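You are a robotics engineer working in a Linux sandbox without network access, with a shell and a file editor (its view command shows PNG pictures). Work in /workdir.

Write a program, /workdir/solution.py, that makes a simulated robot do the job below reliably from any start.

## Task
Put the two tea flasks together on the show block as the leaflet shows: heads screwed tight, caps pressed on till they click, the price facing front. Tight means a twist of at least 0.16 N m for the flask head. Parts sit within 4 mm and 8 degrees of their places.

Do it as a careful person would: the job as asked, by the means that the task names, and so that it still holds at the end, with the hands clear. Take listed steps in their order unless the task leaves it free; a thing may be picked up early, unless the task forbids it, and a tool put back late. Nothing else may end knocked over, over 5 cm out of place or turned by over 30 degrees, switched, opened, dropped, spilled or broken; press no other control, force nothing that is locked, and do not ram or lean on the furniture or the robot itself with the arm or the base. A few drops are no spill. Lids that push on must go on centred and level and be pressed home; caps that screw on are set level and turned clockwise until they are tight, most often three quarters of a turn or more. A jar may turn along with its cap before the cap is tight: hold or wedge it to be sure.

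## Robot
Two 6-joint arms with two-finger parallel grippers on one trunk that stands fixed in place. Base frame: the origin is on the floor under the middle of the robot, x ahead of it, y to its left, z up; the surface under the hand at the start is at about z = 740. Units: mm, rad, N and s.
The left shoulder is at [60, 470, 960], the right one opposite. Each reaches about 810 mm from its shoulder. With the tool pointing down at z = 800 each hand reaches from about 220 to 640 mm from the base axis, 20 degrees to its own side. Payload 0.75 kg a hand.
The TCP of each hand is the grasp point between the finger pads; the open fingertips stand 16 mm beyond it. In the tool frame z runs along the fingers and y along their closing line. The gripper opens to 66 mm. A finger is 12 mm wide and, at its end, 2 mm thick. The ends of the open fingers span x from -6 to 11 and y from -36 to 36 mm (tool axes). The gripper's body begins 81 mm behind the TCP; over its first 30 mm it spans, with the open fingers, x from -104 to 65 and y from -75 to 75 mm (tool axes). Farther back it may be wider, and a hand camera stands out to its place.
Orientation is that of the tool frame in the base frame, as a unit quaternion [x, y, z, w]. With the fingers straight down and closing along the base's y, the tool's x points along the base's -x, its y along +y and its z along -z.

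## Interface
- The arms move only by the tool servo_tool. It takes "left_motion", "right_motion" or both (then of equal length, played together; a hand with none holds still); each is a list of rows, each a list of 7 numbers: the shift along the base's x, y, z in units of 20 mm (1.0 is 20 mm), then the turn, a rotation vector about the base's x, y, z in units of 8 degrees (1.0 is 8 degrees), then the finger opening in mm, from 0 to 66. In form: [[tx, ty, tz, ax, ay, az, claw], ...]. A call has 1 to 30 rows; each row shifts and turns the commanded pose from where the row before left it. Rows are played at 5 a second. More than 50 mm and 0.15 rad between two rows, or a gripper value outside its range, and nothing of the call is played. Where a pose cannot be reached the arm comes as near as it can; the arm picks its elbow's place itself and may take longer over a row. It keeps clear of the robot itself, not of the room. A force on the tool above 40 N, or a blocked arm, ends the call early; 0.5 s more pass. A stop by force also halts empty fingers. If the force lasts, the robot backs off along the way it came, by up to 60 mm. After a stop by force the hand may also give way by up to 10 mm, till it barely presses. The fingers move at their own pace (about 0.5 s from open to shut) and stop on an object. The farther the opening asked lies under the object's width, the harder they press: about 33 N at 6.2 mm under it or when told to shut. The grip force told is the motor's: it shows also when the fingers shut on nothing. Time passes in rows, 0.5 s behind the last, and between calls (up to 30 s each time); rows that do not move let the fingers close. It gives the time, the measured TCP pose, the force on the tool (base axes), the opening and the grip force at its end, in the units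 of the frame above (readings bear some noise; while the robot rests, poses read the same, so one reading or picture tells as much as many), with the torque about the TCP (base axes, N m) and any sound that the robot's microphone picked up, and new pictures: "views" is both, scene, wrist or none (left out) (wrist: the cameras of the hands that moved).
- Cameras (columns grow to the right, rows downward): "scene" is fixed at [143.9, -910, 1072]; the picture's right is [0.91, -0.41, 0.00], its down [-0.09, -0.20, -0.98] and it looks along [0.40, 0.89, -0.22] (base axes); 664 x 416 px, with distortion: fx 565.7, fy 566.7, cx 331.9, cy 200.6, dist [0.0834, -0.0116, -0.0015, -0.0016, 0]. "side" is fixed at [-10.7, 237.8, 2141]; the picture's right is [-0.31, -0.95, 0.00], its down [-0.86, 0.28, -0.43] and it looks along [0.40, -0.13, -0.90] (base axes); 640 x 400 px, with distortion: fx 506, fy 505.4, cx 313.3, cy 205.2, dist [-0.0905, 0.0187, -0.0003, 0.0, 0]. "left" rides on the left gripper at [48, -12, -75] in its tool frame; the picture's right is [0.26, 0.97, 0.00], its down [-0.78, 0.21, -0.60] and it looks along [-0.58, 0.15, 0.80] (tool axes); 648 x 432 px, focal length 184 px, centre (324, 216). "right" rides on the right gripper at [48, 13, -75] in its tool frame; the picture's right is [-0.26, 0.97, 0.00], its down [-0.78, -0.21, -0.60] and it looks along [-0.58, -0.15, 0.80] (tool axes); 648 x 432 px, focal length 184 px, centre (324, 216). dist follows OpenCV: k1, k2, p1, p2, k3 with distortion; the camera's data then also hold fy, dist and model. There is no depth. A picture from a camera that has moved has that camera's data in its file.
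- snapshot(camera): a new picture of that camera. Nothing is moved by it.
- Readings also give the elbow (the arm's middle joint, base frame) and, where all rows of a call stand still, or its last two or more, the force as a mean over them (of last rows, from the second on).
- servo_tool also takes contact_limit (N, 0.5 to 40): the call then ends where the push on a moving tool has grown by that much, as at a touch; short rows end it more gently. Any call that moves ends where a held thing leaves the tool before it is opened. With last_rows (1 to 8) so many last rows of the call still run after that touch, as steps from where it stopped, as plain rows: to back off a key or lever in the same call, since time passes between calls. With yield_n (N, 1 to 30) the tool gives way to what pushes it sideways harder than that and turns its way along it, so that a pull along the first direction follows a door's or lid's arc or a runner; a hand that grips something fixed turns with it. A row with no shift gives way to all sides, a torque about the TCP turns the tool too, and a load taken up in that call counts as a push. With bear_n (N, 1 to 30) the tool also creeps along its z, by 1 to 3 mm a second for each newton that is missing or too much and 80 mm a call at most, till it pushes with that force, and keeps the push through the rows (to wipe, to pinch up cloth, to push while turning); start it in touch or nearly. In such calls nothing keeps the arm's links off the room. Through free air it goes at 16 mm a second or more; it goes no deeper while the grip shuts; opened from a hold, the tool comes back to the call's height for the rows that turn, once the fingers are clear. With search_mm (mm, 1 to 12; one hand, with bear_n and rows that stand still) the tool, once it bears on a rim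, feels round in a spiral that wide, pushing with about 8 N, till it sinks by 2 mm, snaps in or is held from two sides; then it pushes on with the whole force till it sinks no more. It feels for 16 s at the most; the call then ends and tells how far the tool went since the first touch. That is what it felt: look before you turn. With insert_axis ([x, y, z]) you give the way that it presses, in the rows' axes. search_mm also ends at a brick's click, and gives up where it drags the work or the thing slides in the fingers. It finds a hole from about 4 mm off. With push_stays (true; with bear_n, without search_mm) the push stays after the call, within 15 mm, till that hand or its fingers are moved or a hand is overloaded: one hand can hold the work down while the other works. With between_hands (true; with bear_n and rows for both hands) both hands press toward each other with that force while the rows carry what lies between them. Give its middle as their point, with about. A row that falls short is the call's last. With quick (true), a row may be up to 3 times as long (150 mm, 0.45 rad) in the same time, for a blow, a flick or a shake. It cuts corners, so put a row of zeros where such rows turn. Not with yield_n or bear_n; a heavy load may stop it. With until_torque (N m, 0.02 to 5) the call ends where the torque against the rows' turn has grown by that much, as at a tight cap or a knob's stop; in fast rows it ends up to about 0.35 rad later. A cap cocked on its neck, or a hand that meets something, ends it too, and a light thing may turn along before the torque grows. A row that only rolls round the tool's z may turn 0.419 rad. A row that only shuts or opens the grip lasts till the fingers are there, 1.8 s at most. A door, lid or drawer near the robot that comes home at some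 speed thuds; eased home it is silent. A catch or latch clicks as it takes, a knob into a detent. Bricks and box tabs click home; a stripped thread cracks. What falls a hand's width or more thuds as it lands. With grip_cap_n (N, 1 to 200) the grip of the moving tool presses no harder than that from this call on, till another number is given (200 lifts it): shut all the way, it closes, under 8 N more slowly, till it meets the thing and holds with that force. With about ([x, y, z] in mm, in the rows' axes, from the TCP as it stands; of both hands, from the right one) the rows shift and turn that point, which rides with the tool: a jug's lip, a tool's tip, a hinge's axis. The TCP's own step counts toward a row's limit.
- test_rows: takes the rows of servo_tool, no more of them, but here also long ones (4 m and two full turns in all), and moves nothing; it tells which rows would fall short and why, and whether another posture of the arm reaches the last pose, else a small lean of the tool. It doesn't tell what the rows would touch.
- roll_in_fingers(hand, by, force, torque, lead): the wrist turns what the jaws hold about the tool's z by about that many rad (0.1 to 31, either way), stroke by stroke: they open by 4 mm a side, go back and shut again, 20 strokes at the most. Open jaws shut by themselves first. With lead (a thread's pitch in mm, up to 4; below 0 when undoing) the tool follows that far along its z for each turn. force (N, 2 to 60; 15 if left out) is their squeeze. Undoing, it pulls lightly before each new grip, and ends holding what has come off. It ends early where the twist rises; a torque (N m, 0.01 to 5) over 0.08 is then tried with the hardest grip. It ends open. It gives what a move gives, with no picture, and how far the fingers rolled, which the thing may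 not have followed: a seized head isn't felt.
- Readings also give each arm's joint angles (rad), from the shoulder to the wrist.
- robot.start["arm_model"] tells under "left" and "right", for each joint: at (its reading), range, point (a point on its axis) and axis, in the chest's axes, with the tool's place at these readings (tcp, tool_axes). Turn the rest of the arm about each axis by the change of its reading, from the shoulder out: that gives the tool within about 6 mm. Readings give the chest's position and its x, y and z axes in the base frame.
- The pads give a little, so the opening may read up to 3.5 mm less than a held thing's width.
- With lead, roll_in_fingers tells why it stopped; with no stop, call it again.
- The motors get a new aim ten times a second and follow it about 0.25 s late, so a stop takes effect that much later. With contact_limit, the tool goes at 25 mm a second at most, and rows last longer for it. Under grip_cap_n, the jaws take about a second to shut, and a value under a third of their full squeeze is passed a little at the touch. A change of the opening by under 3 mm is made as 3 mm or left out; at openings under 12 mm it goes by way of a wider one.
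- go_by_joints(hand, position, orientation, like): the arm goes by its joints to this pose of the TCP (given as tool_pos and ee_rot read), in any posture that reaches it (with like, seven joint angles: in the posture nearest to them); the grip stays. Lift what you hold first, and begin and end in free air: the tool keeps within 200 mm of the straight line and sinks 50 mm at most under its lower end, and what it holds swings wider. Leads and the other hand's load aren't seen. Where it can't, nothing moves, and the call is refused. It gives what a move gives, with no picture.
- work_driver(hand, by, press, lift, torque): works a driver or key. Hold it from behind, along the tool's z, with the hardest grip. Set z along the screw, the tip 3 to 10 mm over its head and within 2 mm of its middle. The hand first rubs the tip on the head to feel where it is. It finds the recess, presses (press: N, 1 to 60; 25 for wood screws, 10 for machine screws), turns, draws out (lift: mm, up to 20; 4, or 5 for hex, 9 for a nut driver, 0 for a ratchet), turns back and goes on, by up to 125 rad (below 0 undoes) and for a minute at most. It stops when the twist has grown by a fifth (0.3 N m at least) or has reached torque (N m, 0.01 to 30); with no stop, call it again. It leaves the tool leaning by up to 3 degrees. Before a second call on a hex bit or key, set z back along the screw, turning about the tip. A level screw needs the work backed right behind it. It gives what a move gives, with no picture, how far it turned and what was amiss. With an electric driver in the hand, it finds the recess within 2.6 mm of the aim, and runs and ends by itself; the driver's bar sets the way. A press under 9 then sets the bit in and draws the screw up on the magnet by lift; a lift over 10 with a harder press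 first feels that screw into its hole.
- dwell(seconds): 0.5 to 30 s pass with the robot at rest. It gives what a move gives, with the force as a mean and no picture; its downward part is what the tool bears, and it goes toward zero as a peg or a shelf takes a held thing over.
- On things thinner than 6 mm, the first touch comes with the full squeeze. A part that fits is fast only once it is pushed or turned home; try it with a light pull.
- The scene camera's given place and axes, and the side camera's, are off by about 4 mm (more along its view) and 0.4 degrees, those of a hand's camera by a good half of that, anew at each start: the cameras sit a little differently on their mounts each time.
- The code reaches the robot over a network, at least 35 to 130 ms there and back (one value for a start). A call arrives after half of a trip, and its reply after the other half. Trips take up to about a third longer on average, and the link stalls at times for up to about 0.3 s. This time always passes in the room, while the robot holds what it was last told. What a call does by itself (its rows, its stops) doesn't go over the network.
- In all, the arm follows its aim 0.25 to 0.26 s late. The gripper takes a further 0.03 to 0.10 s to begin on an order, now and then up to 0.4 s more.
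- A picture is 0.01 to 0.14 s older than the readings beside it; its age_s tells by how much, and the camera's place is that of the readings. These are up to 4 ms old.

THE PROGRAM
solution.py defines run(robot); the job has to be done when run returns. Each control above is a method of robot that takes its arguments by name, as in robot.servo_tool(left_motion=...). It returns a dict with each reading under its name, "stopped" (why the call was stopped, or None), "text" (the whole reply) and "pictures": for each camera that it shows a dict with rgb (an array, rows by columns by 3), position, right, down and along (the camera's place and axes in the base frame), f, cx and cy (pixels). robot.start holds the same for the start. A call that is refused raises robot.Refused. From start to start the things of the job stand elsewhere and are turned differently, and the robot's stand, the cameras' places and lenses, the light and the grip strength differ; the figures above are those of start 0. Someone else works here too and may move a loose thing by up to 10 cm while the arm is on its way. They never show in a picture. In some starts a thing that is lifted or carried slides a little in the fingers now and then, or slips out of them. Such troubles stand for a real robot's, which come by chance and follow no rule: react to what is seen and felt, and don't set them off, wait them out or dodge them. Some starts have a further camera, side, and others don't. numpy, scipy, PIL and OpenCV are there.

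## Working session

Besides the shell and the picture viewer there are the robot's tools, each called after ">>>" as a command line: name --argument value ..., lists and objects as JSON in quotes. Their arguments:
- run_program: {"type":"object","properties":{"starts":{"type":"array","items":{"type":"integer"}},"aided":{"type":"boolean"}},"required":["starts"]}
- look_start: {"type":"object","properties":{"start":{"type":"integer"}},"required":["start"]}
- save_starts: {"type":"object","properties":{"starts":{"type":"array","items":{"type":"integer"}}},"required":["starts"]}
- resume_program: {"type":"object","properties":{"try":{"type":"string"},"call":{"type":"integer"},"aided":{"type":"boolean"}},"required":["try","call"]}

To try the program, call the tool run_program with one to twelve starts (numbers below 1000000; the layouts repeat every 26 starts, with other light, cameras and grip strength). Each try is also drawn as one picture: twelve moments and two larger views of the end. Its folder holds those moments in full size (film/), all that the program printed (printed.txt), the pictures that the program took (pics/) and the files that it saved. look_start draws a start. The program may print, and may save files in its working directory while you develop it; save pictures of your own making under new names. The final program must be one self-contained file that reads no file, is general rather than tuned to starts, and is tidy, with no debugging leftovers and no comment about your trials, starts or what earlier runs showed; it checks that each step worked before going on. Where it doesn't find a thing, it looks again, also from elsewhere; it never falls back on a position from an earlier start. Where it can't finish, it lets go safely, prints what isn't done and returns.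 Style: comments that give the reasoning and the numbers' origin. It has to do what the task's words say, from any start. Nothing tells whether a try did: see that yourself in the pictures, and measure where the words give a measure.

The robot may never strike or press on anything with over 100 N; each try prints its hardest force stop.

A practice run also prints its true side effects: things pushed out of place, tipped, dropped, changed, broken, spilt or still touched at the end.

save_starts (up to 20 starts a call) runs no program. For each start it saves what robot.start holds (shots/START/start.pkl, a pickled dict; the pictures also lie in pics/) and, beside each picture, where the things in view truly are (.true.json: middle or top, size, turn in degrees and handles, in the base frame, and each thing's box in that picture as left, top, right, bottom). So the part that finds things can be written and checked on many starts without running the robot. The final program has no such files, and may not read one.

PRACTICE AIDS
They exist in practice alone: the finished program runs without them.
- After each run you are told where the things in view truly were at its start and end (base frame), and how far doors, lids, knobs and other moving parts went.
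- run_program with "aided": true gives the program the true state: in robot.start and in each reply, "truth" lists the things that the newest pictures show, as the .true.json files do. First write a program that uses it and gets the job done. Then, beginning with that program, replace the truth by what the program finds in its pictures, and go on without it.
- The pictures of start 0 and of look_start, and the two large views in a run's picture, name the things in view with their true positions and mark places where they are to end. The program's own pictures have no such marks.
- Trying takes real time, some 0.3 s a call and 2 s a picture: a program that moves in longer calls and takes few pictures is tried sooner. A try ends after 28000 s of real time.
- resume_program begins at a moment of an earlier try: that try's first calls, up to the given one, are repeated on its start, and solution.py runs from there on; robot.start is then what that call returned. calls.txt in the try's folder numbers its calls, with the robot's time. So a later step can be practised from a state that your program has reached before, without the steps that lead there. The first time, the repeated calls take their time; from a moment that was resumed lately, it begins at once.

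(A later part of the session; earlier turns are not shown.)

```bash
cd /workdir; cat src/d_arm.py src/c_kit.py
```

```text
# ----------------------------------------------------------------------------
# The arm. Link lengths and ranges are those of robot.start["arm_model"]. Its
# third joint is locked; the other six are counted so that both arms are alike.
# ----------------------------------------------------------------------------
SHOULDER = np.array([60.0, 470.0, 960.0])
UPPER_ARM, FOREARM, HAND = np.array([59.55, 0.0, 300.0]), 300.0, 199.7
JOINTS = [0, 1, 3, 4, 5, 6]
JOINT_SIGNS = {1: np.array([-1, 1, 1, -1, 1, -1]), -1: np.ones(6)}
JOINT_RANGE = np.array([(-3.05, 3.05), (-1.81, 1.22), (0.04, 3.10), (-3.05, 3.05), (-1.83, 2.19), (-3.05, 3.05)])
WRIST_REACH = 596.0                 # from the shoulder; rows fall short from about 597 mm on
STIFFNESS = np.array([140, 235, 360, 42, 97, 40])      # N m / rad, from the force read against the joints' lag
LAG_LEARNING = np.array([0.3, 0.7, 0.7, 0, 0.5, 0])    # the share of a miss that is put down to the lag
DOWN = np.diag([-1.0, 1.0, -1.0])   # the tool with its fingers straight down
OPEN = 66.0
PAD = np.array([4.0, 0.0, 8.0])     # the middle of the pads' last 16 mm, in the tool frame


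def chain(q):
    """The tool's pose in the shoulder's frame, and each joint's axis and a point on it."""
    R, axes, frames = np.eye(3), [], []
    for angle, (i, j, k) in zip(q, [(0, 1, 2), (2, 0, 1), (2, 0, 1), (0, 1, 2), (2, 0, 1), (0, 1, 2)]):
        step = np.eye(3)
        step[i, i] = step[j, j] = np.cos(angle)
        step[j, i], step[i, j] = np.sin(angle), -np.sin(angle)
        axes.append(R[:, k])
        R = R @ step
        frames.append(R)
    elbow = frames[1] @ UPPER_ARM
    wrist = elbow + FOREARM * frames[2][:, 2]
    return pose(wrist + HAND * R[:, 2], R), np.array(axes), np.array([0 * elbow, 0 * elbow, elbow] + [wrist] * 3)


def jacobian(q, point=(0, 0, 0)):
    T, axes, origins = chain(q)
    return np.vstack([np.cross(axes, apply(T, point) - origins).T, axes.T])


def postures(T):
    """The two elbow-up postures that give this tool pose; none where it is too far or too near."""
    wrist, upper = T[:3, 3] - HAND * T[:3, 2], np.linalg.norm(UPPER_ARM)
    reach, crank = np.linalg.norm(wrist), np.arctan2(UPPER_ARM[0], UPPER_ARM[2])
    if not 150 < reach < WRIST_REACH:
        return []
    bend = np.arccos((reach ** 2 - upper ** 2 - FOREARM ** 2) / (2 * upper * FOREARM))
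    lean = (np.arctan2(np.hypot(*wrist[:2]), wrist[2])
            - np.arctan2(FOREARM * np.sin(bend), upper + FOREARM * np.cos(bend)))
    first = [heading(wrist), lean - crank, bend + crank]
    M = chain(first + [0, 0, 0])[0][:3, :3].T @ T[:3, :3]
    roll, pitch, spin = heading(M[:, 2]), np.arccos(M[2, 2].clip(-1, 1)), np.arctan2(M[2, 1], -M[2, 0])
    return [np.r_[first, roll, pitch, spin], np.r_[first, wrap(roll + np.pi), -pitch, wrap(spin + np.pi)]]


def usual_lag(q, way):
    """How far each joint's command leads it (rad) while it moves the given way: friction and sag, as measured."""
    T, axes, _ = chain(q)
    lever, hanging = np.sin(q[1] + 0.2), axes @ np.cross(T[:3, 2], -EZ)
    lag = way * np.array([2.4, 0, 7.5, 1.7, 4.4, 2.0]) - np.array([0, 0, 4, 17 * hanging[3], 11 * hanging[4], 0])
    lag[1] = 3 - 13.5 * lever if way[1] > 0 else -30 - 29 * lever
    return lag / 1000


def finger(gap, side, corners):
    return (np.array(corners, float) + [0, (gap - OPEN) / 2, 0]) * [1, side, 1]


def gripper(gap):
    """The gripper as an obstacle. Sizes are the robot's data sheet's, shared out as the pictures show."""
    blade = [(x, y, z) for xs, ys, z in (((0, 10), (33, 36), 16), ((-27, 32), (39, 55), -50),
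                                         ((-22, 26), (39, 75), -81)) for x in xs for y in ys]
    return Shape(solids=[finger(gap, 1, blade), finger(gap, -1, blade)])


PALM = Shape(solids=[box((-32, 32), (-75, 75), (-111, -81)), box((-104, -25), (-26, 26), (-140, -81)),
                     box((30, 66), (-28, 28), (-105, -75)), box((-38, 38), (-42, 42), (-225, -111))])
PALM_SKIN = PALM.skin(20)
LINK = Shape(tubes=[(0, 42, 0, 300)])


def finger_screen(gap):
    """What the fingers hide from their own camera."""
    blade = [(9.6, 33, 17), (0.5, 33, 17), (-25, 39.5, -48), (-17, 40, -85), (24, 41, -85), (30, 41, -50),
             (20, 39, -36), (9.6, 36, 17), (0.5, 36, 17), (-17, 62, -85), (24, 62, -85), (30, 62, -50),
             (20, 56, -30), (-19, 62, -55)]
    return Shape(solids=[finger(gap, 1, blade), finger(gap, -1, blade), box((-30, 22), (-75, 75), (-110, -74))])


def finger_edges(gap):
    """The dark fingers' outlines in the tool frame, which tell how the camera sits on the hand."""
    lines = [((-0.2, 33.0, 15.1), (-22.9, 39.3, -46.5)), ((8.6, 33.1, 16), (1.2, 33.1, 16)),
             ((18.2, 55.5, -29.5), (9.3, 34.9, 16.1)), ((-17.3, 40.5, -58), (-17.5, 40.6, -66))]
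    shape = Shape(lines=[finger(gap, 1, line) for line in lines], step=(1, 1, 1))
    return [Body(shape, np.diag([1.0, side, 1, 1])) for side in (1, -1)]


class Trouble(Exception):
    """A step went otherwise than planned; the job looks again and decides anew."""


class Stopped(Trouble):
    """A move was cut short."""


class Arm:
    """One arm, seen in the kit's frame.

    The readings are degrees off the truth, but a few constants explain that to half a millimetre:
    the joints' zeros, the shoulder's place and the camera's seat. A Kalman filter learns them from
    every picture that shows the board or the block.
    """

    # One sigma (rad, mm) of: six joint zeros; shift and turn of the shoulder and of the camera's seat;
    # and the shift and turn of the tool that all this leaves unexplained at any one place.
    DOUBT = np.r_[np.array([1.5, 1, 1, 4.5, 1, 2.5]) * DEG, 10, 10, 4, np.array([0.5, 0.5, 1]) * DEG,
                  1.6, 1.6, 3, np.full(3, 0.3 * DEG), np.full(3, 0.5), np.full(3, 0.15 * DEG)]

    def __init__(self, robot, side, kit):
        self.robot, self.side, self.name = robot, side, 'left' if side > 0 else 'right'
        self.shoulder = SHOULDER * [1, side, 1]
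        self.stand = inv(kit) @ pose(self.shoulder)
        self.seat = pose((47.7, -12.7 * side, -75.45),
                         Rotation.from_euler('ZYX', [90 - 14.85 * side, 0, -36.65], degrees=True).as_matrix())
        self.x, self.P = np.zeros(24), np.diag(self.DOUBT ** 2)
        self.way, self.extra_lag = np.ones(6), {1: np.zeros(6), -1: np.zeros(6)}
        self.opening, self.heard = OPEN, ''
        self.held = self.in_hand = self.board = None
        self.shunned = []                       # postures in which the present part gave trouble
        self.read(robot.start)
        self.commanded(self.q)

    # -- where things are ------------------------------------------------------

    def read(self, reply):
        self.reply, self.gap = reply, reply[self.name + '_finger_gap']
        self.heard += reply.get('heard', '')
        q = np.array(reply[self.name + '_joint angles'])[JOINTS] * JOINT_SIGNS[self.side]
        # Angles are told to 1 mrad only, the tool's place to 0.1 mm: let that sharpen them.
        J, miss = jacobian(q)[:3], reply[self.name + '_tool_pos'] - self.shoulder - chain(q)[0][:3, 3]
        self.q = q + J.T @ np.linalg.solve(J @ J.T + 300 ** 2 * np.eye(3), miss)

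    def base(self, x=None):
        return moved(self.stand, (self.x if x is None else x)[6:12])

    def tool(self, q=None, x=None):
        x = self.x if x is None else x
        return moved(self.base(x) @ chain((self.q if q is None else q) + x[:6])[0], x[18:])

    def mount(self, x=None):
        return self.seat @ moved(np.eye(4), (self.x if x is None else x)[12:18])

    def solve(self, T, near=None):
        """The readings at which the tool truly has the pose T: all of them, or the one nearest to a posture."""
        found = [q - self.x[:6] for q in postures(inv(self.base()) @ moved(T, -self.x[18:]))]
        found = [q for q in found if ((JOINT_RANGE[:, 0] < q) & (q < JOINT_RANGE[:, 1])).all()]
        return found if near is None else min(found, key=lambda q: np.abs(q - near).sum(), default=None)

    def dislike(self, q):
        """The cost of a posture for being like those that have just given trouble."""
        return 2 * sum(np.abs(q - other).max() < 0.2 for other in self.shunned)

    def bodies(self):
        """The arm as an obstacle to sight and to the other arm."""
        joints = apply(self.base(), chain(self.q + self.x[:6])[2][1:4])
        links = [Body(LINK, pose(a, Rotation.align_vectors([b - a], [EZ])[0].as_matrix()))
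                 for a, b in zip(joints, joints[1:])]
        return links + [Body(PALM, self.tool()), Body(gripper(self.gap), self.tool())]

    # -- calibration -----------------------------------------------------------

    def learn(self, picture, camera, bodies, others, tries):
        """Update the constants from a picture of known bodies; camera(x) is its pose as they predict it.

        tries are (stages, start in sigmas along the most doubtful way); the first good fit ends them.
        """
        picture.T = camera(self.x)
        H = np.stack([twist(camera(self.x + 1e-3 * d), picture.T) for d in np.diag(self.DOUBT)], 1) / (1e-3 * self.DOUBT)
        # Sorted so that the first freedom is the one that moves the picture most, a turn counting at 200 mm.
        scale = np.repeat([1.0, 200.0], 3)
        spread, axes = np.linalg.eigh(H @ self.P @ H.T * np.outer(scale, scale))
        free = (axes * np.sqrt(spread))[:, ::-1] / scale[:, None]
        # The bodies moving one way is the camera moving the other.
        fits = (Fit([picture], bodies, others, picture.eye, -free, stages, start * np.eye(6)[0]) for stages, start in tries)
        _, fit = best_of(((f.total - f.a @ f.a / 4) / (f.count + 10), f) for f in fits)
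        if fit and fit.support > 0.42 and fit.a @ fit.a < 60:
            gain = self.P @ H.T @ np.linalg.inv(free).T
            step = gain @ fit.a
            self.x = self.x + step
            self.P = self.P - gain @ (np.eye(6) - fit.doubt) @ gain.T
            # Some doubt returns: for the curvature over a long step, and so that the filter never goes deaf.
            self.P += np.diag((0.02 * self.DOUBT) ** 2 + (0.02 * self.DOUBT * np.abs(step / self.DOUBT).max()) ** 2)
            picture.T = camera(self.x)
        return fit.support if fit else 0

    def locate(self, picture, landmarks, others, rough=False):
        """Place a picture from the hand's camera in the kit's frame by the landmarks in it."""
        self.x[18:], self.P[18:], self.P[:, 18:] = 0, 0, 0
        self.P[18:, 18:] = np.diag(self.DOUBT[18:] ** 2)
        sight = (picture, lambda x: self.tool(picture.q, x) @ self.mount(x), landmarks, others)
        if rough:
            self.learn(*sight, [(((50, True), (25, True), (10, True)), start) for start in (0, -1, 1, -2, 2)])
        picture.support = self.learn(*sight, [(((6, True), (3, False)), 0), (((20, True), (8, True), (3, False)), 0)])

    def snapshot(self, rough=False):
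        reply = self.call('snapshot', camera=self.name)
        picture = Picture(reply['pictures'][self.name])
        if rough:
            self.learn(picture, self.mount, finger_edges(self.gap), [],
                       [(((16, True), (6, True), (3, True)), start) for start in (0, -1, 1)])
        picture.q, picture.screens = self.q, [Body(finger_screen(self.gap), inv(self.mount()))]
        return picture

    # -- motion ----------------------------------------------------------------

    def call(self, control, **arguments):
        try:
            reply = getattr(self.robot, control)(**arguments)
        except self.robot.Refused as refusal:
            raise Trouble(f'{control} was refused: {refusal}')
        if self.name + '_joint angles' in reply:
            self.read(reply)
        return reply

    def commanded(self, q):
        """Rows count from the commanded pose, which no reading tells, so it is kept track of.
        That drifts by some millimetres in a thousand rows, which is why the arm jumps now and then."""
        self.order, self.command, self.push = q, chain(q)[0], np.zeros(3)

    def jump(self, q):
        """Go by joints through free air; that sets the commanded pose exactly."""
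        before, target, like = self.q, chain(q)[0], np.zeros(7)
        like[JOINTS] = q * JOINT_SIGNS[self.side]
        self.call('go_by_joints', hand=self.name, position=(target[:3, 3] + self.shoulder).tolist(),
                  orientation=Rotation.from_matrix(target[:3, :3]).as_quat().tolist(), like=like.tolist())
        self.commanded(q)
        self.way = np.where(self.q >= before, 1.0, -1.0)

    def play(self, path, push=(0, 0, 0), free=True):
        """Lead the joints through the postures, a row each, while the pads come to push with the given force.

        The joints are springs with friction, so each is commanded ahead by its lag, and by the
        deflection that the push takes. In free air, what they still miss corrects the lags.
        """
        aim, moving, rows = self.q, np.zeros(6, bool), []
        pushes = np.linspace(self.push, push, len(path) + 1)[1:]
        waist = self.order[0] - aim[0]
        for k, (q, self.push) in enumerate(zip(path, pushes)):
            # A joint with next to nothing to do keeps its command, and so stays put in its friction.
            goes = (np.abs(q - aim) > 0.0005) | moving & ((q - aim) * self.way > 0)
            self.way, aim, moving = np.where(goes, np.sign(q - aim), self.way), np.where(goes, q, aim), moving | goes
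            lag = usual_lag(aim, self.way) + np.where(self.way > 0, self.extra_lag[1], self.extra_lag[-1])
            if moving[0]:                       # the waist is hardly damped: a sudden lead would make it coast
                lag[0] = waist = waist + (lag[0] - waist) / min(3, len(path) - k)
            self.order = np.where(moving, aim + lag, self.order)
            load = jacobian(aim + self.x[:6], PAD)[:3].T @ self.push / 1000
            target = chain(self.order + load / STIFFNESS)[0]
            step = twist(target, self.command)
            n = int(max(np.linalg.norm(step[:3]) / 48, np.linalg.norm(step[3:]) / 0.145)) + 1
            rows += [np.r_[step[:3] / 20 / n, step[3:] / (8 * DEG) / n, self.opening].tolist()] * n
            self.command = target
        for k in range(0, len(rows), 30):
            self.servo(rows[k:k + 30])
        if free:
            miss = np.where(moving, aim - self.q, 0).clip(-0.03, 0.03) * LAG_LEARNING
            for way, extra in self.extra_lag.items():
                extra[:] = (extra + miss * np.where(self.way == way, 1, 0.3)).clip(-0.07, 0.07)

    def servo(self, rows, **options):
        reply = self.call('servo_tool', **{self.name + '_motion': rows}, **options)
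        cut_short = reply['stopped'] or next((key for key in reply if 'out of reach' in key), None)
        if cut_short:
            self.commanded(self.q)              # after a stop the command is the measured pose
            raise Stopped(f'the {self.name} arm stopped: {cut_short}')

    def grip(self, opening, force=None):
        """Work the fingers while the arm's command stays as it is; a gentle grip takes a second to shut."""
        self.opening = float(np.clip(opening, 0, OPEN))
        row = [0] * 6 + [self.opening]
        self.servo([row]) if force is None else self.servo([row] * 3, grip_cap_n=force)

    def follow(self, poses, q=None):
        """Postures through the poses, going on from the posture q; None where the arm cannot follow."""
        q, path = self.q if q is None else q, []
        for T in poses:
            before, q = q, self.solve(T, q)
            if q is None or np.abs(q - before).max() > 0.5:
                return None
            path.append(q)
        return path

    def line(self, T, step=8.0, q=None):
        """Postures that lead the pads straight to where the pose T has them, slow at both ends."""
        origin = self.tool(q) @ pose(PAD)
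        way = twist(T @ pose(PAD), origin)
        shares = eased(max(np.linalg.norm(way[:3]), 150 * np.linalg.norm(way[3:])) / step)
        return self.follow([moved(origin, share * way) @ pose(-PAD) for share in shares], q)

    def glide(self, T, step=8.0, **options):
        self.play(self.sure(self.line(T, step)), **options)

    def sure(self, path):
        if path is None:
            raise Trouble(f'the {self.name} arm cannot go that way')
        return path

    def near(self, T, point, within, q=None):
        """Whether the given point of the tool is where the pose T has it; height and tilt matter least."""
        miss = apply(T, point) - apply(self.tool(q), point)
        turn = np.linalg.norm(twist(T, self.tool(q))[3:])
        return np.hypot(*miss[:2]) < within and abs(miss[2]) < 2 + within and turn < (0.7 + within) * DEG

    def settle(self, T, point=PAD, within=0.8):
        """Correct the pose. The wrist has little friction, so it takes up small misses alone; the
        big joints stop true only after a run-up, so for a larger miss the hand comes down anew.
        The wrist follows its command to half a degree only, which is why this can take a few goes."""
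        weights = np.array([1, 1, 0.15, 35, 35, 35])
        for _ in range(4):
            if self.near(T, point, within):
                return
            miss = np.r_[apply(T, point) - apply(self.tool(), point), twist(T, self.tool())[3:]]
            J = np.kron(np.eye(2), self.base()[:3, :3]) @ jacobian(self.q + self.x[:6], point)[:, 3:]
            J = J * weights[:, None]
            nudge = np.r_[0, 0, 0, np.linalg.solve(J.T @ J + 4 * np.eye(3), J.T @ (miss * weights))]
            if self.near(T, point, 0.8 * within, self.q + nudge):
                self.play([self.q + share * nudge for share in (0.5, 0.9, 1)], free=False)
            else:
                rise = self.sure(self.line(shifted(T, 8 * EZ), 3))
                self.play(rise + self.sure(self.line(T, 3, rise[-1])))
        if not self.near(T, point, 4.5):
            raise Trouble(f'the {self.name} hand does not get to its place')


def eased(rows):
    """Shares of a way that takes this many rows at full speed; the slow end keeps the joints from coasting."""
    n = int(np.ceil(1.5 * rows)) + 1
    t = np.arange(1, n + 1) / n
    return t * t * (3 - 2 * t)


def swing(q0, q1, step=40.0):
    """Postures along the straight way in joint space."""
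    longest = max(np.linalg.norm(jacobian(q) @ (q1 - q0) * np.repeat([1, 300], 3)) for q in (q0, (q0 + q1) / 2, q1))
    return [q0 + share * (q1 - q0) for share in eased(max(longest, 150 * np.abs(q1 - q0).max()) / step)]


# ----------------------------------------------------------------------------
# The kit. All sizes were measured in close-up pictures. Places are given in the
# kit's own frame: on the floor under the middle of the show block, x away from
# the robot, y to its left. Where that frame lies is found anew in every run.
# ----------------------------------------------------------------------------
TABLE_TOP, BOARD_TOP, BLOCK_TOP = 740.0, 748.0, 758.3
BOARD_X, BOARD_Y = (-192.3, 146.2), (-429.3, 429.3)
BLOCK_X, BLOCK_Y = (-62.3, 62.3), (-115.0, 115.0)
SEATS = {1: (15.6, 60.1, BLOCK_TOP), -1: (15.6, -60.1, BLOCK_TOP)}      # by side: 1 is left, -1 is right
SLOT = (-44.2, 0.0, BLOCK_TOP)
STANDS = {1: (-102.5, 175.0, BOARD_TOP), -1: (-102.5, -175.0, BOARD_TOP)}
HOLDER = (-147.5, 0.0, BOARD_TOP)

# The board is blue and all around it is wood, which gives its outline a known colour step.
BOARD = Body(Shape(solids=[box(BOARD_X, BOARD_Y, (-1, 0))], lines=outline(BOARD_X, BOARD_Y, 0), step=(1, 0, -1)),
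             pose((0, 0, BOARD_TOP)))
BLOCK = Body(Shape(solids=[box(BLOCK_X, BLOCK_Y, (BOARD_TOP, BLOCK_TOP))], step=(-1, 0, 1),
                   lines=outline(BLOCK_X, BLOCK_Y, BOARD_TOP) + outline(BLOCK_X, BLOCK_Y, BLOCK_TOP)), pose())
SEAT = Shape(tubes=[(32.1, 36.5, 0, 8.5)], circles=[(r, z) for r in (32.1, 36.5) for z in (0.1, 8.5)])
SLOT_WALLS = Shape(solids=[box((2.1 * s, 7 * s), (-33.5, 33.5), (0, 10.2)) for s in (1, -1)]
                   + [box((-7, 7), (29.5 * s, 33.5 * s), (0, 10.2)) for s in (1, -1)],
                   lines=outline((-7, 7), (-33.5, 33.5), 0.1) + outline((-2.1, 2.1), (-29.5, 29.5), 10.2))
SHOW_BLOCK = [BLOCK, Body(SLOT_WALLS, pose(SLOT))] + [Body(SEAT, pose(place)) for place in SEATS.values()]

TABLE = Body(Shape(solids=[box((-900, 900), (-1200, 1200), (600, TABLE_TOP)),
                           box(BOARD_X, BOARD_Y, (TABLE_TOP, BOARD_TOP - 1))]), pose())
LEAFLET = Body(Shape(lines=loop([(161, 210, 746), (161, -210, 746), (305, -210, 1005), (305, 210, 1005)]),
                     step=(-1, -1, -1)), pose())
FITTINGS = [Body(Shape(solids=[box((-5, 5), (-21, 21), (0, 9))]), pose(HOLDER))]
FITTINGS += [Body(Shape(tubes=[(0, 25, 0, 7.5), (0, 17, 0, 13)]), pose(place)) for place in STANDS.values()]


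def easel(margin):
    """The leaflet and its easel as an obstacle."""
    profile = (157 - margin, 740), (157 - margin, 748), (303 - margin, 1010), (330, 1010), (400, 740)
    return Shape(solids=[[(x, y, z) for x, z in profile for y in (-210 - margin, 210 + margin)]])


class Kind:
    """A sort of part. Its frame is at the middle of its underside, z up when it stands as it should."""

    def __init__(self, name, shape, width, grip_height, grip_force, round_=True):
        self.name, self.shape, self.round = name, shape, round_
        self.width, self.grip_height, self.grip_force = width, grip_height, grip_force
        self.height = shape.bounds[1, 2]
        self.skin = shape.skin(8)
        points = np.random.default_rng(0).uniform(*shape.bounds, (4000, 3))
        self.inside = points[shape.distance(points) < 0][:150]


BOOT = Kind('boot', Shape(tubes=[(27.6, 29.4, 1.5, 25.7), (0, 28, 0, 3)], flanks=[(29.4, 1.5, 25.7)],
                          circles=[(29.4, 25.7), (27.6, 25.7), (29, 0.5)]), 58.8, 21, 12)
FLASK = Kind('flask', Shape(tubes=[(0, 26, 3.4, 106), (0, 22.6, 0, 3.4), (0, 23.6, 106, 112), (17.9, 19.5, 112, 130)],
                            flanks=[(26, 3.4, 106), (19.5, 119, 129)],
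                            circles=[(25, 1.1), (23.6, 112), (17.9, 130), (19.5, 130)]), 52, 70, 25)
LOOP = Kind('loop', Shape(rods=[((27, 8.3 * s, 3.1), (41, 8.9 * s, 3.1), 2.4) for s in (1, -1)]
                          + [((46.7, -4, 3.1), (46.7, 4, 3.1), 2.4)]), 22, 4, 0, round_=False)
RING = Kind('carry ring', Shape(tubes=[(21.2, 27.15, 0, 6)], rods=LOOP.shape.rods,
                                circles=[(27.15, 6), (21.2, 6), (27.15, 0.1)]), 54.6, 4, 12, round_=False)
STRAINER = Kind('strainer', Shape(tubes=[(0, 16.2, 4, 42), (0, 12.5, 0, 4), (15.1, 20.25, 42, 50)],
                                  flanks=[(16.2, 5, 42), (20.25, 42, 50)],
                                  circles=[(20.25, 50), (15.1, 50), (20.25, 42), (14.9, 1.3)]), 40.2, 48.5, 12)
HEAD = Kind('head', Shape(tubes=[(0, 26.3, 0, 23.5), (6.4, 10.7, 23.5, 36.6)],
                          circles=[(26.3, 0.1), (26.3, 23.5), (10.7, 36.6), (6.4, 36.6)]), 51.7, 14, 30)
CAP = Kind('cap', Shape(tubes=[(0, 17.1, 0, 14.3), (0, 14.2, 14.3, 18)], flanks=[(17.1, 0, 14.3)],
                        circles=[(17.1, 0.1), (17.1, 14.3), (14.2, 18)]), 34.1, 11, 20)
SIGN_X, SIGN_Y = (-1.5, 1.5), (-29, 29)
PRICE_LABEL = loop([(-1.6, -27.1, 11.5), (-1.6, 27.1, 11.5), (-1.6, 27.1, 45.9), (-1.6, -27.1, 45.9)])  # on the front only
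SIGN = Kind('price sign', Shape(solids=[box(SIGN_X, SIGN_Y, (0, 48))],
                                lines=PRICE_LABEL + outline(SIGN_X, SIGN_Y, 48) + outline(SIGN_X, SIGN_Y, 0.1)
                                + [((x, y, 0), (x, y, 48)) for x in SIGN_X for y in SIGN_Y]),
            58, 36, 6, round_=False)


# In the leaflet's order: what each part goes on (None: the block), how high over that one's
# underside it ends, and how far it sinks from where it can first touch.
STACK = {BOOT: (None, 1.7, 6.8), FLASK: (BOOT, 4.0, 21.7), RING: (FLASK, 112.0, 17.6), STRAINER: (FLASK, 87.6, 42.0),
         HEAD: (FLASK, 124.0, 13.6), CAP: (HEAD, 26.3, 10.3), SIGN: (None, 1.7, 11.3)}
HEAD_TRAVEL, CAP_TRAVEL = 4.5, 1.8      # how much farther they sink till screwed tight and clicked on
PITCH = 3.0


class Part(Body):
    def __init__(self, kind, side, colour, T=None):
        super().__init__(kind.shape, T)
        self.kind, self.side, self.colour = kind, side, colour
        self.name = {1: 'left ', -1: 'right ', 0: ''}[side] + kind.name
        self.unplace()
        self.not_at = []                        # places where a closer look did not bear it out

    def unplace(self):
        self.offered = self.placed = self.threaded = self.tight = self.finished = False
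        self.sunk = 0.0

    def sink_to(self, depth):
        self.T, self.sunk = shifted(self.T, (self.sunk - depth) * EZ), depth

    def at(self, T):
        other = copy.copy(self)
        other.T = T
        return other

    @property
    def middle(self):
        return apply(self.T, self.kind.height / 2 * EZ)
```

```bash
cd /workdir; cat src/e_find.py; cat tmp/harness.py tmp/t27.py
```

```text
# ----------------------------------------------------------------------------
# Finding a part: its colour votes for places, and its edges decide.
# ----------------------------------------------------------------------------
CELL = 4.0
GRID = np.stack(np.meshgrid(np.arange(-380, 290, CELL), np.arange(-580, 581, CELL), indexing='ij'), -1)


def beyond(xy, x_range, y_range):
    """How far places lie outside a rectangle along x and along y; negative inside."""
    return np.abs(xy - [np.mean(x_range), np.mean(y_range)]) - [np.ptp(x_range) / 2, np.ptp(y_range) / 2]


def floor_under(xy):
    z = np.where(beyond(xy, BOARD_X, BOARD_Y).max(-1) < 0, BOARD_TOP, TABLE_TOP)
    for stand in STANDS.values():
        z = np.where(np.linalg.norm(xy - stand[:2], axis=-1) < 25, BOARD_TOP + 8, z)
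    return np.where(beyond(xy, BLOCK_X, BLOCK_Y).max(-1) < 0, BLOCK_TOP, z)


def board_colour(picture, things):
    """The board's log-colour in this picture, which stands for light and camera; None if too little is seen."""
    points = np.array(list(itertools.product(np.linspace(*BOARD_X, 20)[1:-1], np.linspace(*BOARD_Y, 44)[1:-1],
                                             [BOARD_TOP + 0.1])))
    seen = points[picture.sees(points, things, -3)]
    return np.median(picture.at(picture.log, picture.project(seen)), 0) if len(seen) > 40 else None


@functools.lru_cache(24)
def colour_votes(picture, colour):
    """A map of the picture: 1 on this colour, -1 on bare board or wood, 0 elsewhere."""
    r, g, b = np.moveaxis(picture.log - picture.board, 2, 0)
    light, warm, green = (r + g + b) / 3, r - b, g - (r + b) / 2
    # The limits lie midway between the colours' clusters, measured against the board under many lights.
    bare = ((light > -0.35) & (np.abs(warm) < 0.06) & (np.abs(green) < 0.04)
            | (light > -0.2) & (warm > 0.47) & (np.abs(green - 0.05) < 0.07))
    own = {'black': light < -0.65, 'green': (green > 0.15) & (warm < 0.52), 'yellow': (green > 0.16) & (warm > 0.6),
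           'steel': (np.abs(green - 0.02) < 0.08) & (warm < 0.62),
           'red': (green < -0.08) | (light > -0.2) & (green < 0.02)}[colour]
    return np.where(bare, -1, own).astype(np.float32)


def covered(picture, things):
    """A map of the picture: where it shows the robot or one of these things."""
    pixels = np.stack(np.meshgrid(*(np.arange(1, n, 3) for n in picture.size)), -1)
    rays = np.c_[(pixels.reshape(-1, 2) - picture.centre) / picture.f, np.ones(pixels.size // 2)] @ picture.T[:3, :3].T
    ends = picture.eye + rays * ((picture.eye[2] - TABLE_TOP) / np.maximum(-rays[:, 2:], 0.1))
    known = ~picture.sees(ends, things, -2.5)
    return cv2.resize(known.reshape(pixels.shape[:2]).astype(np.uint8), tuple(picture.size),
                      interpolation=cv2.INTER_NEAREST) > 0


def attitudes(kind):
    """The ways that a part can rest, as lists of poses over the point under its middle."""
    headings = [rot(a * DEG * EZ) for a in range(0, 360, 15)]
    if kind is SIGN:
        return [[pose(R=R) for R in headings if R[0, 0] > 0]]
    if kind is RING:
        return [[pose(R=R) for R in headings]]
    # On its side a part leans from its widest rim down to its foot.
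    foot = kind.shape.tubes[0][1]
    over = rot((np.pi / 2 - np.arcsin((kind.width / 2 - foot) / kind.height)) * EY)
    return [[pose()], [pose(R=R) @ pose((-kind.height / 2, 0, foot), over) for R in headings]]


def restings(kind, xy, attitude):
    """The poses that the part may have at this place: near the board's edge it may lean over it."""
    outside = beyond(xy, BOARD_X, BOARD_Y)
    out, radius = outside.max(), kind.shape.tubes[0][1] if kind.round else 0
    if not -6 < out < radius + 6 or attitude[2, 2] < 0.9:
        return [pose(np.r_[xy, floor_under(xy)]) @ attitude]
    outward = np.eye(3)[outside.argmax()] * np.sign(xy[outside.argmax()])
    tilt = np.arcsin(min((BOARD_TOP - TABLE_TOP) / (radius + max(out, 0) + 1e-6), 1))
    leaning = pose(np.r_[xy, TABLE_TOP + radius * np.sin(tilt)] - outward * np.sin(tilt) * kind.height / 2,
                   rot(tilt * np.cross(EZ, outward)))
    return [T @ attitude for T, possible in ((pose(np.r_[xy, BOARD_TOP]), out < 8), (leaning, kind.round),
                                             (pose(np.r_[xy, TABLE_TOP]), out > radius - 6)) if possible]


def rest_freedom(part, shift, turn):
    """How a part at rest may be off: one that stands on a level face can only slide and spin."""
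    level = part.T[2, 2] > 0.999
    return freedom((shift, shift, 0.7 if level else 2),
                   (0.3 if level else 3,) * 2 + (0 if part.kind.round and level else turn,))


def judge(part, pictures, things, free, about=None, outlines_first=True):
    """Lay the part on the edges near its pose: (score, pose). The score is the share of its edges
    that are found, less where its colour is missing; true poses get about 0.7, others under 0.45."""
    fit = Fit(pictures, [part], things, part.middle if about is None else about, free, ((8, outlines_first), (3, False)))
    T = spun_like(fit.move @ part.T, part.T) if part.kind.round else fit.move @ part.T
    points = apply(T, part.kind.inside)
    votes = np.concatenate([p.at(colour_votes(p, part.colour), p.project(points[p.sees(points, things)]))
                            for p in pictures])
    colour = votes.sum() / (np.abs(votes).sum() + 0.1 * len(votes) + 1)
    if part.offered and part.kind in (HEAD, CAP):
        colour = 2 * votes.sum() / (len(votes) + 1) - 0.7   # a bare neck has like edges, but a third of the colour
    elif part.placed and not (votes < 0).any():
        colour = max(colour, 0.5)                           # of a flask, often just the steel neck is in sight
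    elif part.kind is STRAINER and unit(part.middle - pictures[0].eye) @ T[:3, 2] > 0.6:
        colour = max(colour, 0.45)                          # its underside mirrors the board
    return fit.total / (fit.count + 10) * min(colour + 0.3, 1), T


def best_of(sightings, enough=0.62):
    """The best of some (score, pose), which are worked out only until one is good enough."""
    best = 0, None
    for sighting in sightings:
        best = max(best, sighting, key=lambda s: s[0])
        if best[0] > enough:
            break
    return best


def sightings_near(part, pictures, things, free, spread=6):
    """Fits from the part's pose and, as one may catch on a shadow, from some places round it."""
    for by in np.vstack([np.zeros(3), circle(spread, 0, 5)]):
        for outlines_first in (True, False):
            yield judge(part.at(shifted(part.T, by)), pictures, things, free, outlines_first=outlines_first)


def by_loop(ring, pictures, things):
    """(score, pose) of a ring spun to where its loop is seen; its circles fit however it is spun."""
    poses = [ring.T @ spin(a * DEG) for a in range(0, 360, 4)]
    points, votes = np.vstack([apply(T, LOOP.inside[:40]) for T in poses]), 0
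    for picture in pictures:
        yellow = picture.at(colour_votes(picture, 'yellow'), picture.project(points)) > 0.3
        votes += (np.where(yellow, 1, -0.5) * picture.sees(points, things)).reshape(len(poses), -1).sum(1)
    free, foot, band = freedom(0.7, (0, 0, 4), ring.T[:3, :3]), ring.T[:3, 3], Body(Shape(RING.shape.tubes), ring.T)
    score, T = best_of(judge(Part(LOOP, 0, 'yellow', poses[k]), pictures, things + [band], free, foot)
                       for k in np.argsort(-votes)[:4] if votes[k] > 8)
    # The whole ring then shows how much of the loop's offset is the ring's play.
    return score, judge(ring.at(T), pictures, things, free, foot, False)[1] if score > 0.35 else ring.T


def search(part, pictures, coloured, wooden, allowed):
    """The best (score, pose) for the part on the allowed cells; other coloured things get no votes."""
    if not allowed.any():
        return 0, None
    kind, floor, things = part.kind, floor_under(GRID), coloured + wooden
    maps = [np.minimum(colour_votes(picture, part.colour), ~covered(picture, coloured)) for picture in pictures]

    @functools.lru_cache(None)
    def layer(level):
        points = np.dstack([GRID, floor + level * 2 * CELL + 3])
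        uvs = [picture.project(points) for picture in pictures]
        votes = sum(p.at(m, uv) * p.shows(uv) for p, m, uv in zip(pictures, maps, uvs))
        return np.pad(votes, 25)

    def rough_sightings(poses):
        scores = np.zeros((len(poses), *floor.shape), np.float32)
        for score, attitude in zip(scores, poses):
            for i, j, level in np.round((apply(attitude, kind.inside) - 3 * EZ) / [CELL, CELL, 2 * CELL]).astype(int):
                score += layer(max(level, 0))[25 + i:, 25 + j:][:floor.shape[0], :floor.shape[1]] / len(kind.inside)
        best = scores.max(0) * allowed
        for _ in range(4):
            i, j = np.unravel_index(best.argmax(), best.shape)
            if best[i, j] < 0.3:
                return
            best[np.linalg.norm(GRID - GRID[i, j], axis=2) < 45] = 0
            k = scores[:, i, j].argmax()
            # A colour blob hardly tells how a lying part is turned, nor its two ends apart.
            tries = poses[k % 2::2] if abs(poses[k][2, 2]) < 0.9 else [poses[k]]
            guesses = [part.at(T) for attitude in tries for T in restings(kind, GRID[i, j], attitude)]
            yield best_of((judge(guess, pictures, things, rest_freedom(guess, 5, 12)) for guess in guesses), 1)

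    def sightings():
        for poses in attitudes(kind):
            for score, T in rough_sightings(poses):
                yield score, T
                if score > 0.15:
                    yield from sightings_near(part.at(T), pictures, things, rest_freedom(part.at(T), 5, 12), 8)

    def has_room(T):
        return T is not None and all((thing.distance(apply(T, kind.inside), 1) < -1).mean() < 0.15 for thing in coloured)

    score, T = best_of(sighting for sighting in sightings() if has_room(sighting[1]))
    return score, by_loop(part.at(T), pictures, things)[1] if kind is RING and score else T
# dev harness: loads the sources, logs fits as pictures
import glob,pickle,time,sys,json,os,traceback,builtins
for _f in sorted(glob.glob('/workdir/src/[a-z]_*.py')): exec(compile(open(_f).read(),_f,'exec'))
np.set_printoptions(precision=1,suppress=True,linewidth=170)
NAMES={'flask boot':BOOT,'tea flask':FLASK,'carry ring':RING,'tea strainer':STRAINER,'flask head':HEAD,'spout cap':CAP,'price sign':SIGN}
class Spy:
    def __init__(s,robot,n=0): s.r=robot;s.start=robot.start;s.Refused=robot.Refused;s.n=n;s.log=[];s.truth=robot.start.get('truth');s.t=0;s.pics=0
    def __getattr__(s,name):
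        def call(**k):
            r=getattr(s.r,name)(**k);s.n+=1;s.t=r.get('time_s',s.t);s.pics+=name=='snapshot'
            if r.get('truth'): s.truth=r['truth']
            s.log.append((s.n,name,k,{a:b for a,b in r.items() if a not in('pictures','text')}))
            odd=[(a,b) for a,b in r.items() if a not in s.start and 'allow a turn' not in a and 'mean force' not in a and 'stopped in' not in a and a not in('truth','taken','stops so far')]
            if odd or r['stopped']: say('   !',name,r['stopped'],odd)
            return r
        return call
SPY=None;KIT=None;FITS={};BEST=(0,None)
LOG=open('dev.txt','w',buffering=1)
def say(*a): builtins.print(f'[{SPY.n} {SPY.t:.0f}s]',*a,file=LOG)
NP=[]
def print(*a):
    say('PRINT',*a);NP.append(SPY.n)
    if len(NP)<7 or 'again' not in a[0]: builtins.print(f'[{SPY.n} {SPY.t:.0f}s]',str(a[0]).replace('Trying again: ','')[:76])
    if sys.exc_info()[0]: say('   from',' < '.join(f'{f.name}:{f.lineno}' for f in traceback.extract_tb(sys.exc_info()[2])[::-1] if f.name not in('g','call')))
    if len(NP)>MAXT or len(NP)>3 and NP[-4]==SPY.n: raise RuntimeError('too much trouble')
MAXT=12
def overlay(tag,pad=25):
    if BEST[1] is None or id(BEST[1]) not in FITS: return
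    fit=FITS[id(BEST[1])][0];e=fit.edges[0];p=e.picture
    if not len(e.uv): return
    uv=p.project(apply(fit.move@inv(fit.placed),e.points))
    lo=np.maximum(uv.min(0)-pad,0).astype(int);hi=np.minimum(uv.max(0)+pad,p.size).astype(int);sc=min(4,420/max(hi-lo))
    im=p.rgb[lo[1]:hi[1],lo[0]:hi[0],::-1];im=np.clip(255*(im/max(np.percentile(im,98),60)*.85)**.7,0,255).astype(np.uint8)
    im=cv2.resize(im,None,fx=sc,fy=sc,interpolation=cv2.INTER_CUBIC)
    for (u,v),k in zip((uv-lo+.5)*sc,fit.supports[0]): cv2.circle(im,(int(u),int(v)),1,(255,0,255) if k>.3 else (0,0,255),-1)
    im=im[::-1,::-1].copy();cv2.putText(im,f'{SPY.n} {tag} {BEST[0]:.2f}',(3,14),0,.45,(0,255,255))
    os.makedirs('fits',exist_ok=True);cv2.imwrite(f'fits/{SPY.n:04d}_{len(os.listdir("fits")):03d}.jpg',im)
_init=Fit.__init__
def _fi(s,pictures,bodies,others,about,free,stages=((6,False),(3,False)),start=None):
    global LAST
    _E=Edges.__init__;seen=[]
    def E(e,p,b,*a,**k): seen.append(b[0].T);_E(e,p,b,*a,**k)
    Edges.__init__=E
    try: _init(s,pictures,bodies,others,about,free,stages,start)
    finally: Edges.__init__=_E
    s.placed=seen[-1]@np.linalg.inv(bodies[0].T);LAST=s
Fit.__init__=_fi
_judge=judge;NJ=0
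def judge(*a,**k):
    global NJ
    r=_judge(*a,**k);FITS[id(r[1])]=(LAST,r[1]);NJ+=1;return r
_best=best_of
def best_of(*a,**k):
    global BEST
    BEST=_best(*a,**k);return BEST
def true_of(part):
    if part is None or part.T is None: return ''
    c=apply(part.T,part.kind.height/2*EZ+(10.5*EX if part.kind is RING else 0))
    o=[(np.array(t['centre'])-KIT,t) for t in SPY.truth or [] if NAMES.get(t['name']) is part.kind]
    if not o: return f'at {c}'
    p,t=min(o,key=lambda x:np.linalg.norm(x[0]-c))
    return f"e-t {c-p} tilt {lean(part.T)/DEG:.0f}/{t['tilt']}"+(f" yaw {heading(part.T[:3,0])/DEG:.0f}/{t['yaw']:.0f}" if not part.kind.round else '')+f" z{t['foot_top_z'][0]:.0f}"
def watch(cls,name,after=None,before=None):
    f=getattr(cls,name)
    def g(s,*a,**k):
        global NJ
        if before: before(s,*a,**k)
        n=SPY.n;r='raised';j=NJ
        try: r=f(s,*a,**k);return r
        finally:
            if after: after(s,r,(SPY.n-n,NJ-j),*a,**k)
    setattr(cls,name,g)
def sc(n): return f'{BEST[0]:.2f}/{n[1]}'
def _cl(s,r,n,part,*a,**k): overlay(part.name);say(' rest',part.name,r,sc(n),true_of(part))
def _se(s,r,n,part,*a,**k): overlay('seated');say(' seated',part.name,r,sc(n),BEST[1] is not None and (BEST[1][:3,3]-s.goal(part)[:3,3],round(lean(BEST[1])/DEG,1)),stack(part.side))
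def _ch(s,r,n,arm,*a,**k): s.things();overlay('held');say(' held',r or '',sc(n),f'gap {arm.gap} pad',apply(inv(arm.in_hand),PAD),true_of(arm.held))
def _st(s,r,n,T,point=PAD,*a,**k): n[0] and say('  settle',n[0],apply(T,point)-apply(s.tool(),point),twist(T,s.tool())[3:]/DEG)
def _sl(s,r,n,ring,*a): overlay('loop');say(' loop',r,sc(n),true_of(ring))
def _sk(s,r,n,arm,part,stance,angle,press): say(f' stroke {angle/DEG:.0f} press {press} ->',r if r=='raised' else f'{r/DEG:.0f}',f'sunk {part.sunk:.1f}','F',round(max([np.linalg.norm(x[3][arm.name+'_contact_force']) for x in SPY.log[-n[0]:] if x[1]!='snapshot'] or [0])),stack(part.side))
def _ds(s,r,n,head,*a): overlay('depth');say(' depth',r,sc(n),f'sunk {head.sunk:.1f}',stack(head.side))
def _in(s,r,n,arm,point): r!='raised' and say(' inspect',arm.name,r.eye-point,f'{r.support:.2f}')
def _ts(s,r,n,*a): say(' stance',r if r=='raised' else (np.array(r[:3])/DEG,r[3][0]*10))
def _pl(s,r,n,arm,part,goal): r and r!='raised' and say(' plan',arm.name,part.name,'to',goal[:3,3],f'cost {r[0]:.1f} tilt {np.arccos(-r[1][2,2])/DEG:.0f} world tilt {np.arccos(-(r[2]@r[1])[2,2])/DEG:.0f} az {heading((r[2]@r[1])[:3,1])/DEG-90:.0f}',r[3]*10)
def _sp(s,r,n,part,*a): say(' spot',part.name,r,sc(n),true_of(part))
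def _lk(s,r,n,arm,*a,**k):
    FITS.clear()
    if r!='raised' and (r.support<.5 or np.abs(arm.x[18:21]).max()>1.3): say("  look",f"{r.support:.2f}",arm.x[18:21])
def _adv(s,part): checkpoint(s);say('==',part.name,'placed' if part.placed else '',[a.name for a in s.arms.values() if a.held],'pics',SPY.pics)
watch(Room,'confirm',_cl);watch(Hands,'check_held',_ch);watch(Arm,'settle',_st);watch(Job,'seated',_se);watch(Job,'see_loop',_sl)
watch(Job,'depth_seen',_ds);watch(Room,'inspect',_in);watch(Job,'review',before=lambda s:(checkpoint(s),say('== review')));watch(Job,'stroke',_sk);watch(Job,'turning_stance',_ts);watch(Hands,'plan',_pl);watch(Room,'spot',_sp);watch(Room,'look',_lk);watch(Job,'advance',before=_adv)
watch(Room,'watch_block',lambda s,r,n,arm,p:say(' block',f'{LAST.support:.2f}',apply(s.block,(0,0,0)),heading(s.block[:3,0])/DEG,[(np.array(t['centre'])-KIT,t['yaw']) for t in SPY.truth or [] if t['name']=='show block']))
def checkpoint(job):
    st=dict(n=SPY.n,KIT=KIT,parts={p.name:{a:b for a,b in vars(p).items() if a not in('kind','shape')} for p in job.parts.values()},platform=job.platform.T,block=job.block,leaflet=job.leaflet.T,
      arms={k:{a:(b.name if isinstance(b,Part) else b) for a,b in vars(m).items() if a not in('robot','reply')} for k,m in job.arms.items()})
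    os.makedirs('ck',exist_ok=True);pickle.dump(st,open(f'ck/{SPY.n}.pkl','wb'))
def restore(robot,run,n):
    global SPY,KIT
    st=pickle.load(open(glob.glob(f'/workdir/runs/{run}*/ck/{n}.pkl')[0],'rb'));SPY=Spy(robot,st['n']);KIT=st['KIT'];job=Job(SPY,np.eye(4));by={p.name:p for p in job.parts.values()}
    for n,d in st['parts'].items(): vars(by[n]).update(d)
    job.platform.T=st['platform'];job.block=st['block'];job.leaflet=Body(easel(3),st.get('leaflet',pose()))
    for k,d in st['arms'].items(): vars(job.arms[k]).update(d);job.arms[k].held=by.get(d['held'])
    job.survey=lambda:None
    return job
REAL_RUN=run
def whole(robot):
    global SPY,KIT
    SPY=Spy(robot)
    sg=[t for t in robot.start.get('truth',[]) if t['name']=='price sign']
    KIT=np.array([sg[0]['centre'][0]+147.5,sg[0]['centre'][1],0]) if sg else np.zeros(3)
    REAL_RUN(SPY)
def guarded(f):
    def run(robot):
        try: f(robot);say('DONE',stack(1),'|',stack(-1))
        except Exception: traceback.print_exc(file=LOG);builtins.print(traceback.format_exc()[-400:])
        say('CPU',time.process_time());pickle.dump(SPY.log,open('log.pkl','wb'))
    return run
def stack(side):
    o=[]
    for t in SPY.truth or []:
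        k=NAMES.get(t['name']);c=np.array(t['centre'])-KIT;s=SEATS.get(side,SLOT)
        if k and np.hypot(c[0]-s[0],c[1]-s[1])<25: o.append((c[2],f"{k.name.split()[-1][:2]}({c[0]-s[0]:.0f},{c[1]-s[1]:.0f} z{t['foot_top_z'][0]:.0f} y{t['yaw']:.0f} t{t['tilt']})"))
    return ' '.join(s for _,s in sorted(o))
# offline replay of a look: run, checkpoint, snapshot call
exec(open('/workdir/tmp/dev.py').read())
def job_at(run,ck,n=None):
    d=glob.glob(f'/workdir/runs/{run}*')[0]
    st=pickle.load(open(f'{d}/ck/{ck}.pkl','rb'));log=pickle.load(open(d+'/log.pkl','rb'))
    class R:
        Refused=KeyError
        start=load(0)
        def snapshot(s,camera): return {'pictures':{camera:run_pic(run,s.n)}}
    r=R();job=Job(r,np.eye(4));by={p.name:p for p in job.parts.values()}
    for nm,dd in st['parts'].items(): vars(by[nm]).update(dd)
    job.platform.T=st['platform'];job.block=st['block']
    for k,dd in st['arms'].items(): vars(job.arms[k]).update(dd);job.arms[k].held=by.get(dd['held'])
    def goto(n):
        r.n=n;last=[x for m,name,k,x in log if m<n and name!='snapshot'][-1]
        for a in job.arms.values(): a.read(last)
        job.truth=[x for m,name,k,x in log if m<=n and x.get('truth')][-1]['truth'] if any(x.get('truth') for m,name,k,x in log) else None
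    job.goto=goto;job.KIT=st['KIT']
    if n: goto(n)
    return job
if __name__=='__main__' and sys.argv[0].endswith('t27.py'):
    job=job_at('022_start26',64,66);arm=job.arms[-1]
    print(np.sqrt(np.diag(arm.P))/Arm.DOUBT, arm.x/Arm.DOUBT)
    x,P=arm.x.copy(),arm.P.copy();ims=[]
    for stages in (((6,True),(3,False)),((14,True),(6,True),(3,False)),((20,True),(8,True),(3,False)),((12,False),(6,False),(3,False))):
        arm.x,arm.P=x.copy(),P.copy()
        p=arm.snapshot();arm.x[18:],arm.P[18:],arm.P[:,18:]=0,0,0;arm.P[18:,18:]=np.diag(arm.DOUBT[18:]**2)
        t0=arm.tool()
        f=arm.learn(p,lambda x:arm.tool(p.q,x)@arm.mount(x),[BOARD]+job.show_block(),job.coloured()+FITTINGS,stages)
        print(stages,f.support,f.count,f.a,twist(arm.tool(),t0)*[1,1,1,57,57,57],np.sqrt(np.diag(f.covariance)))
        ims.append(show(p,[BOARD]+job.show_block(),job.coloured()+FITTINGS))
    grid(ims,2)
```

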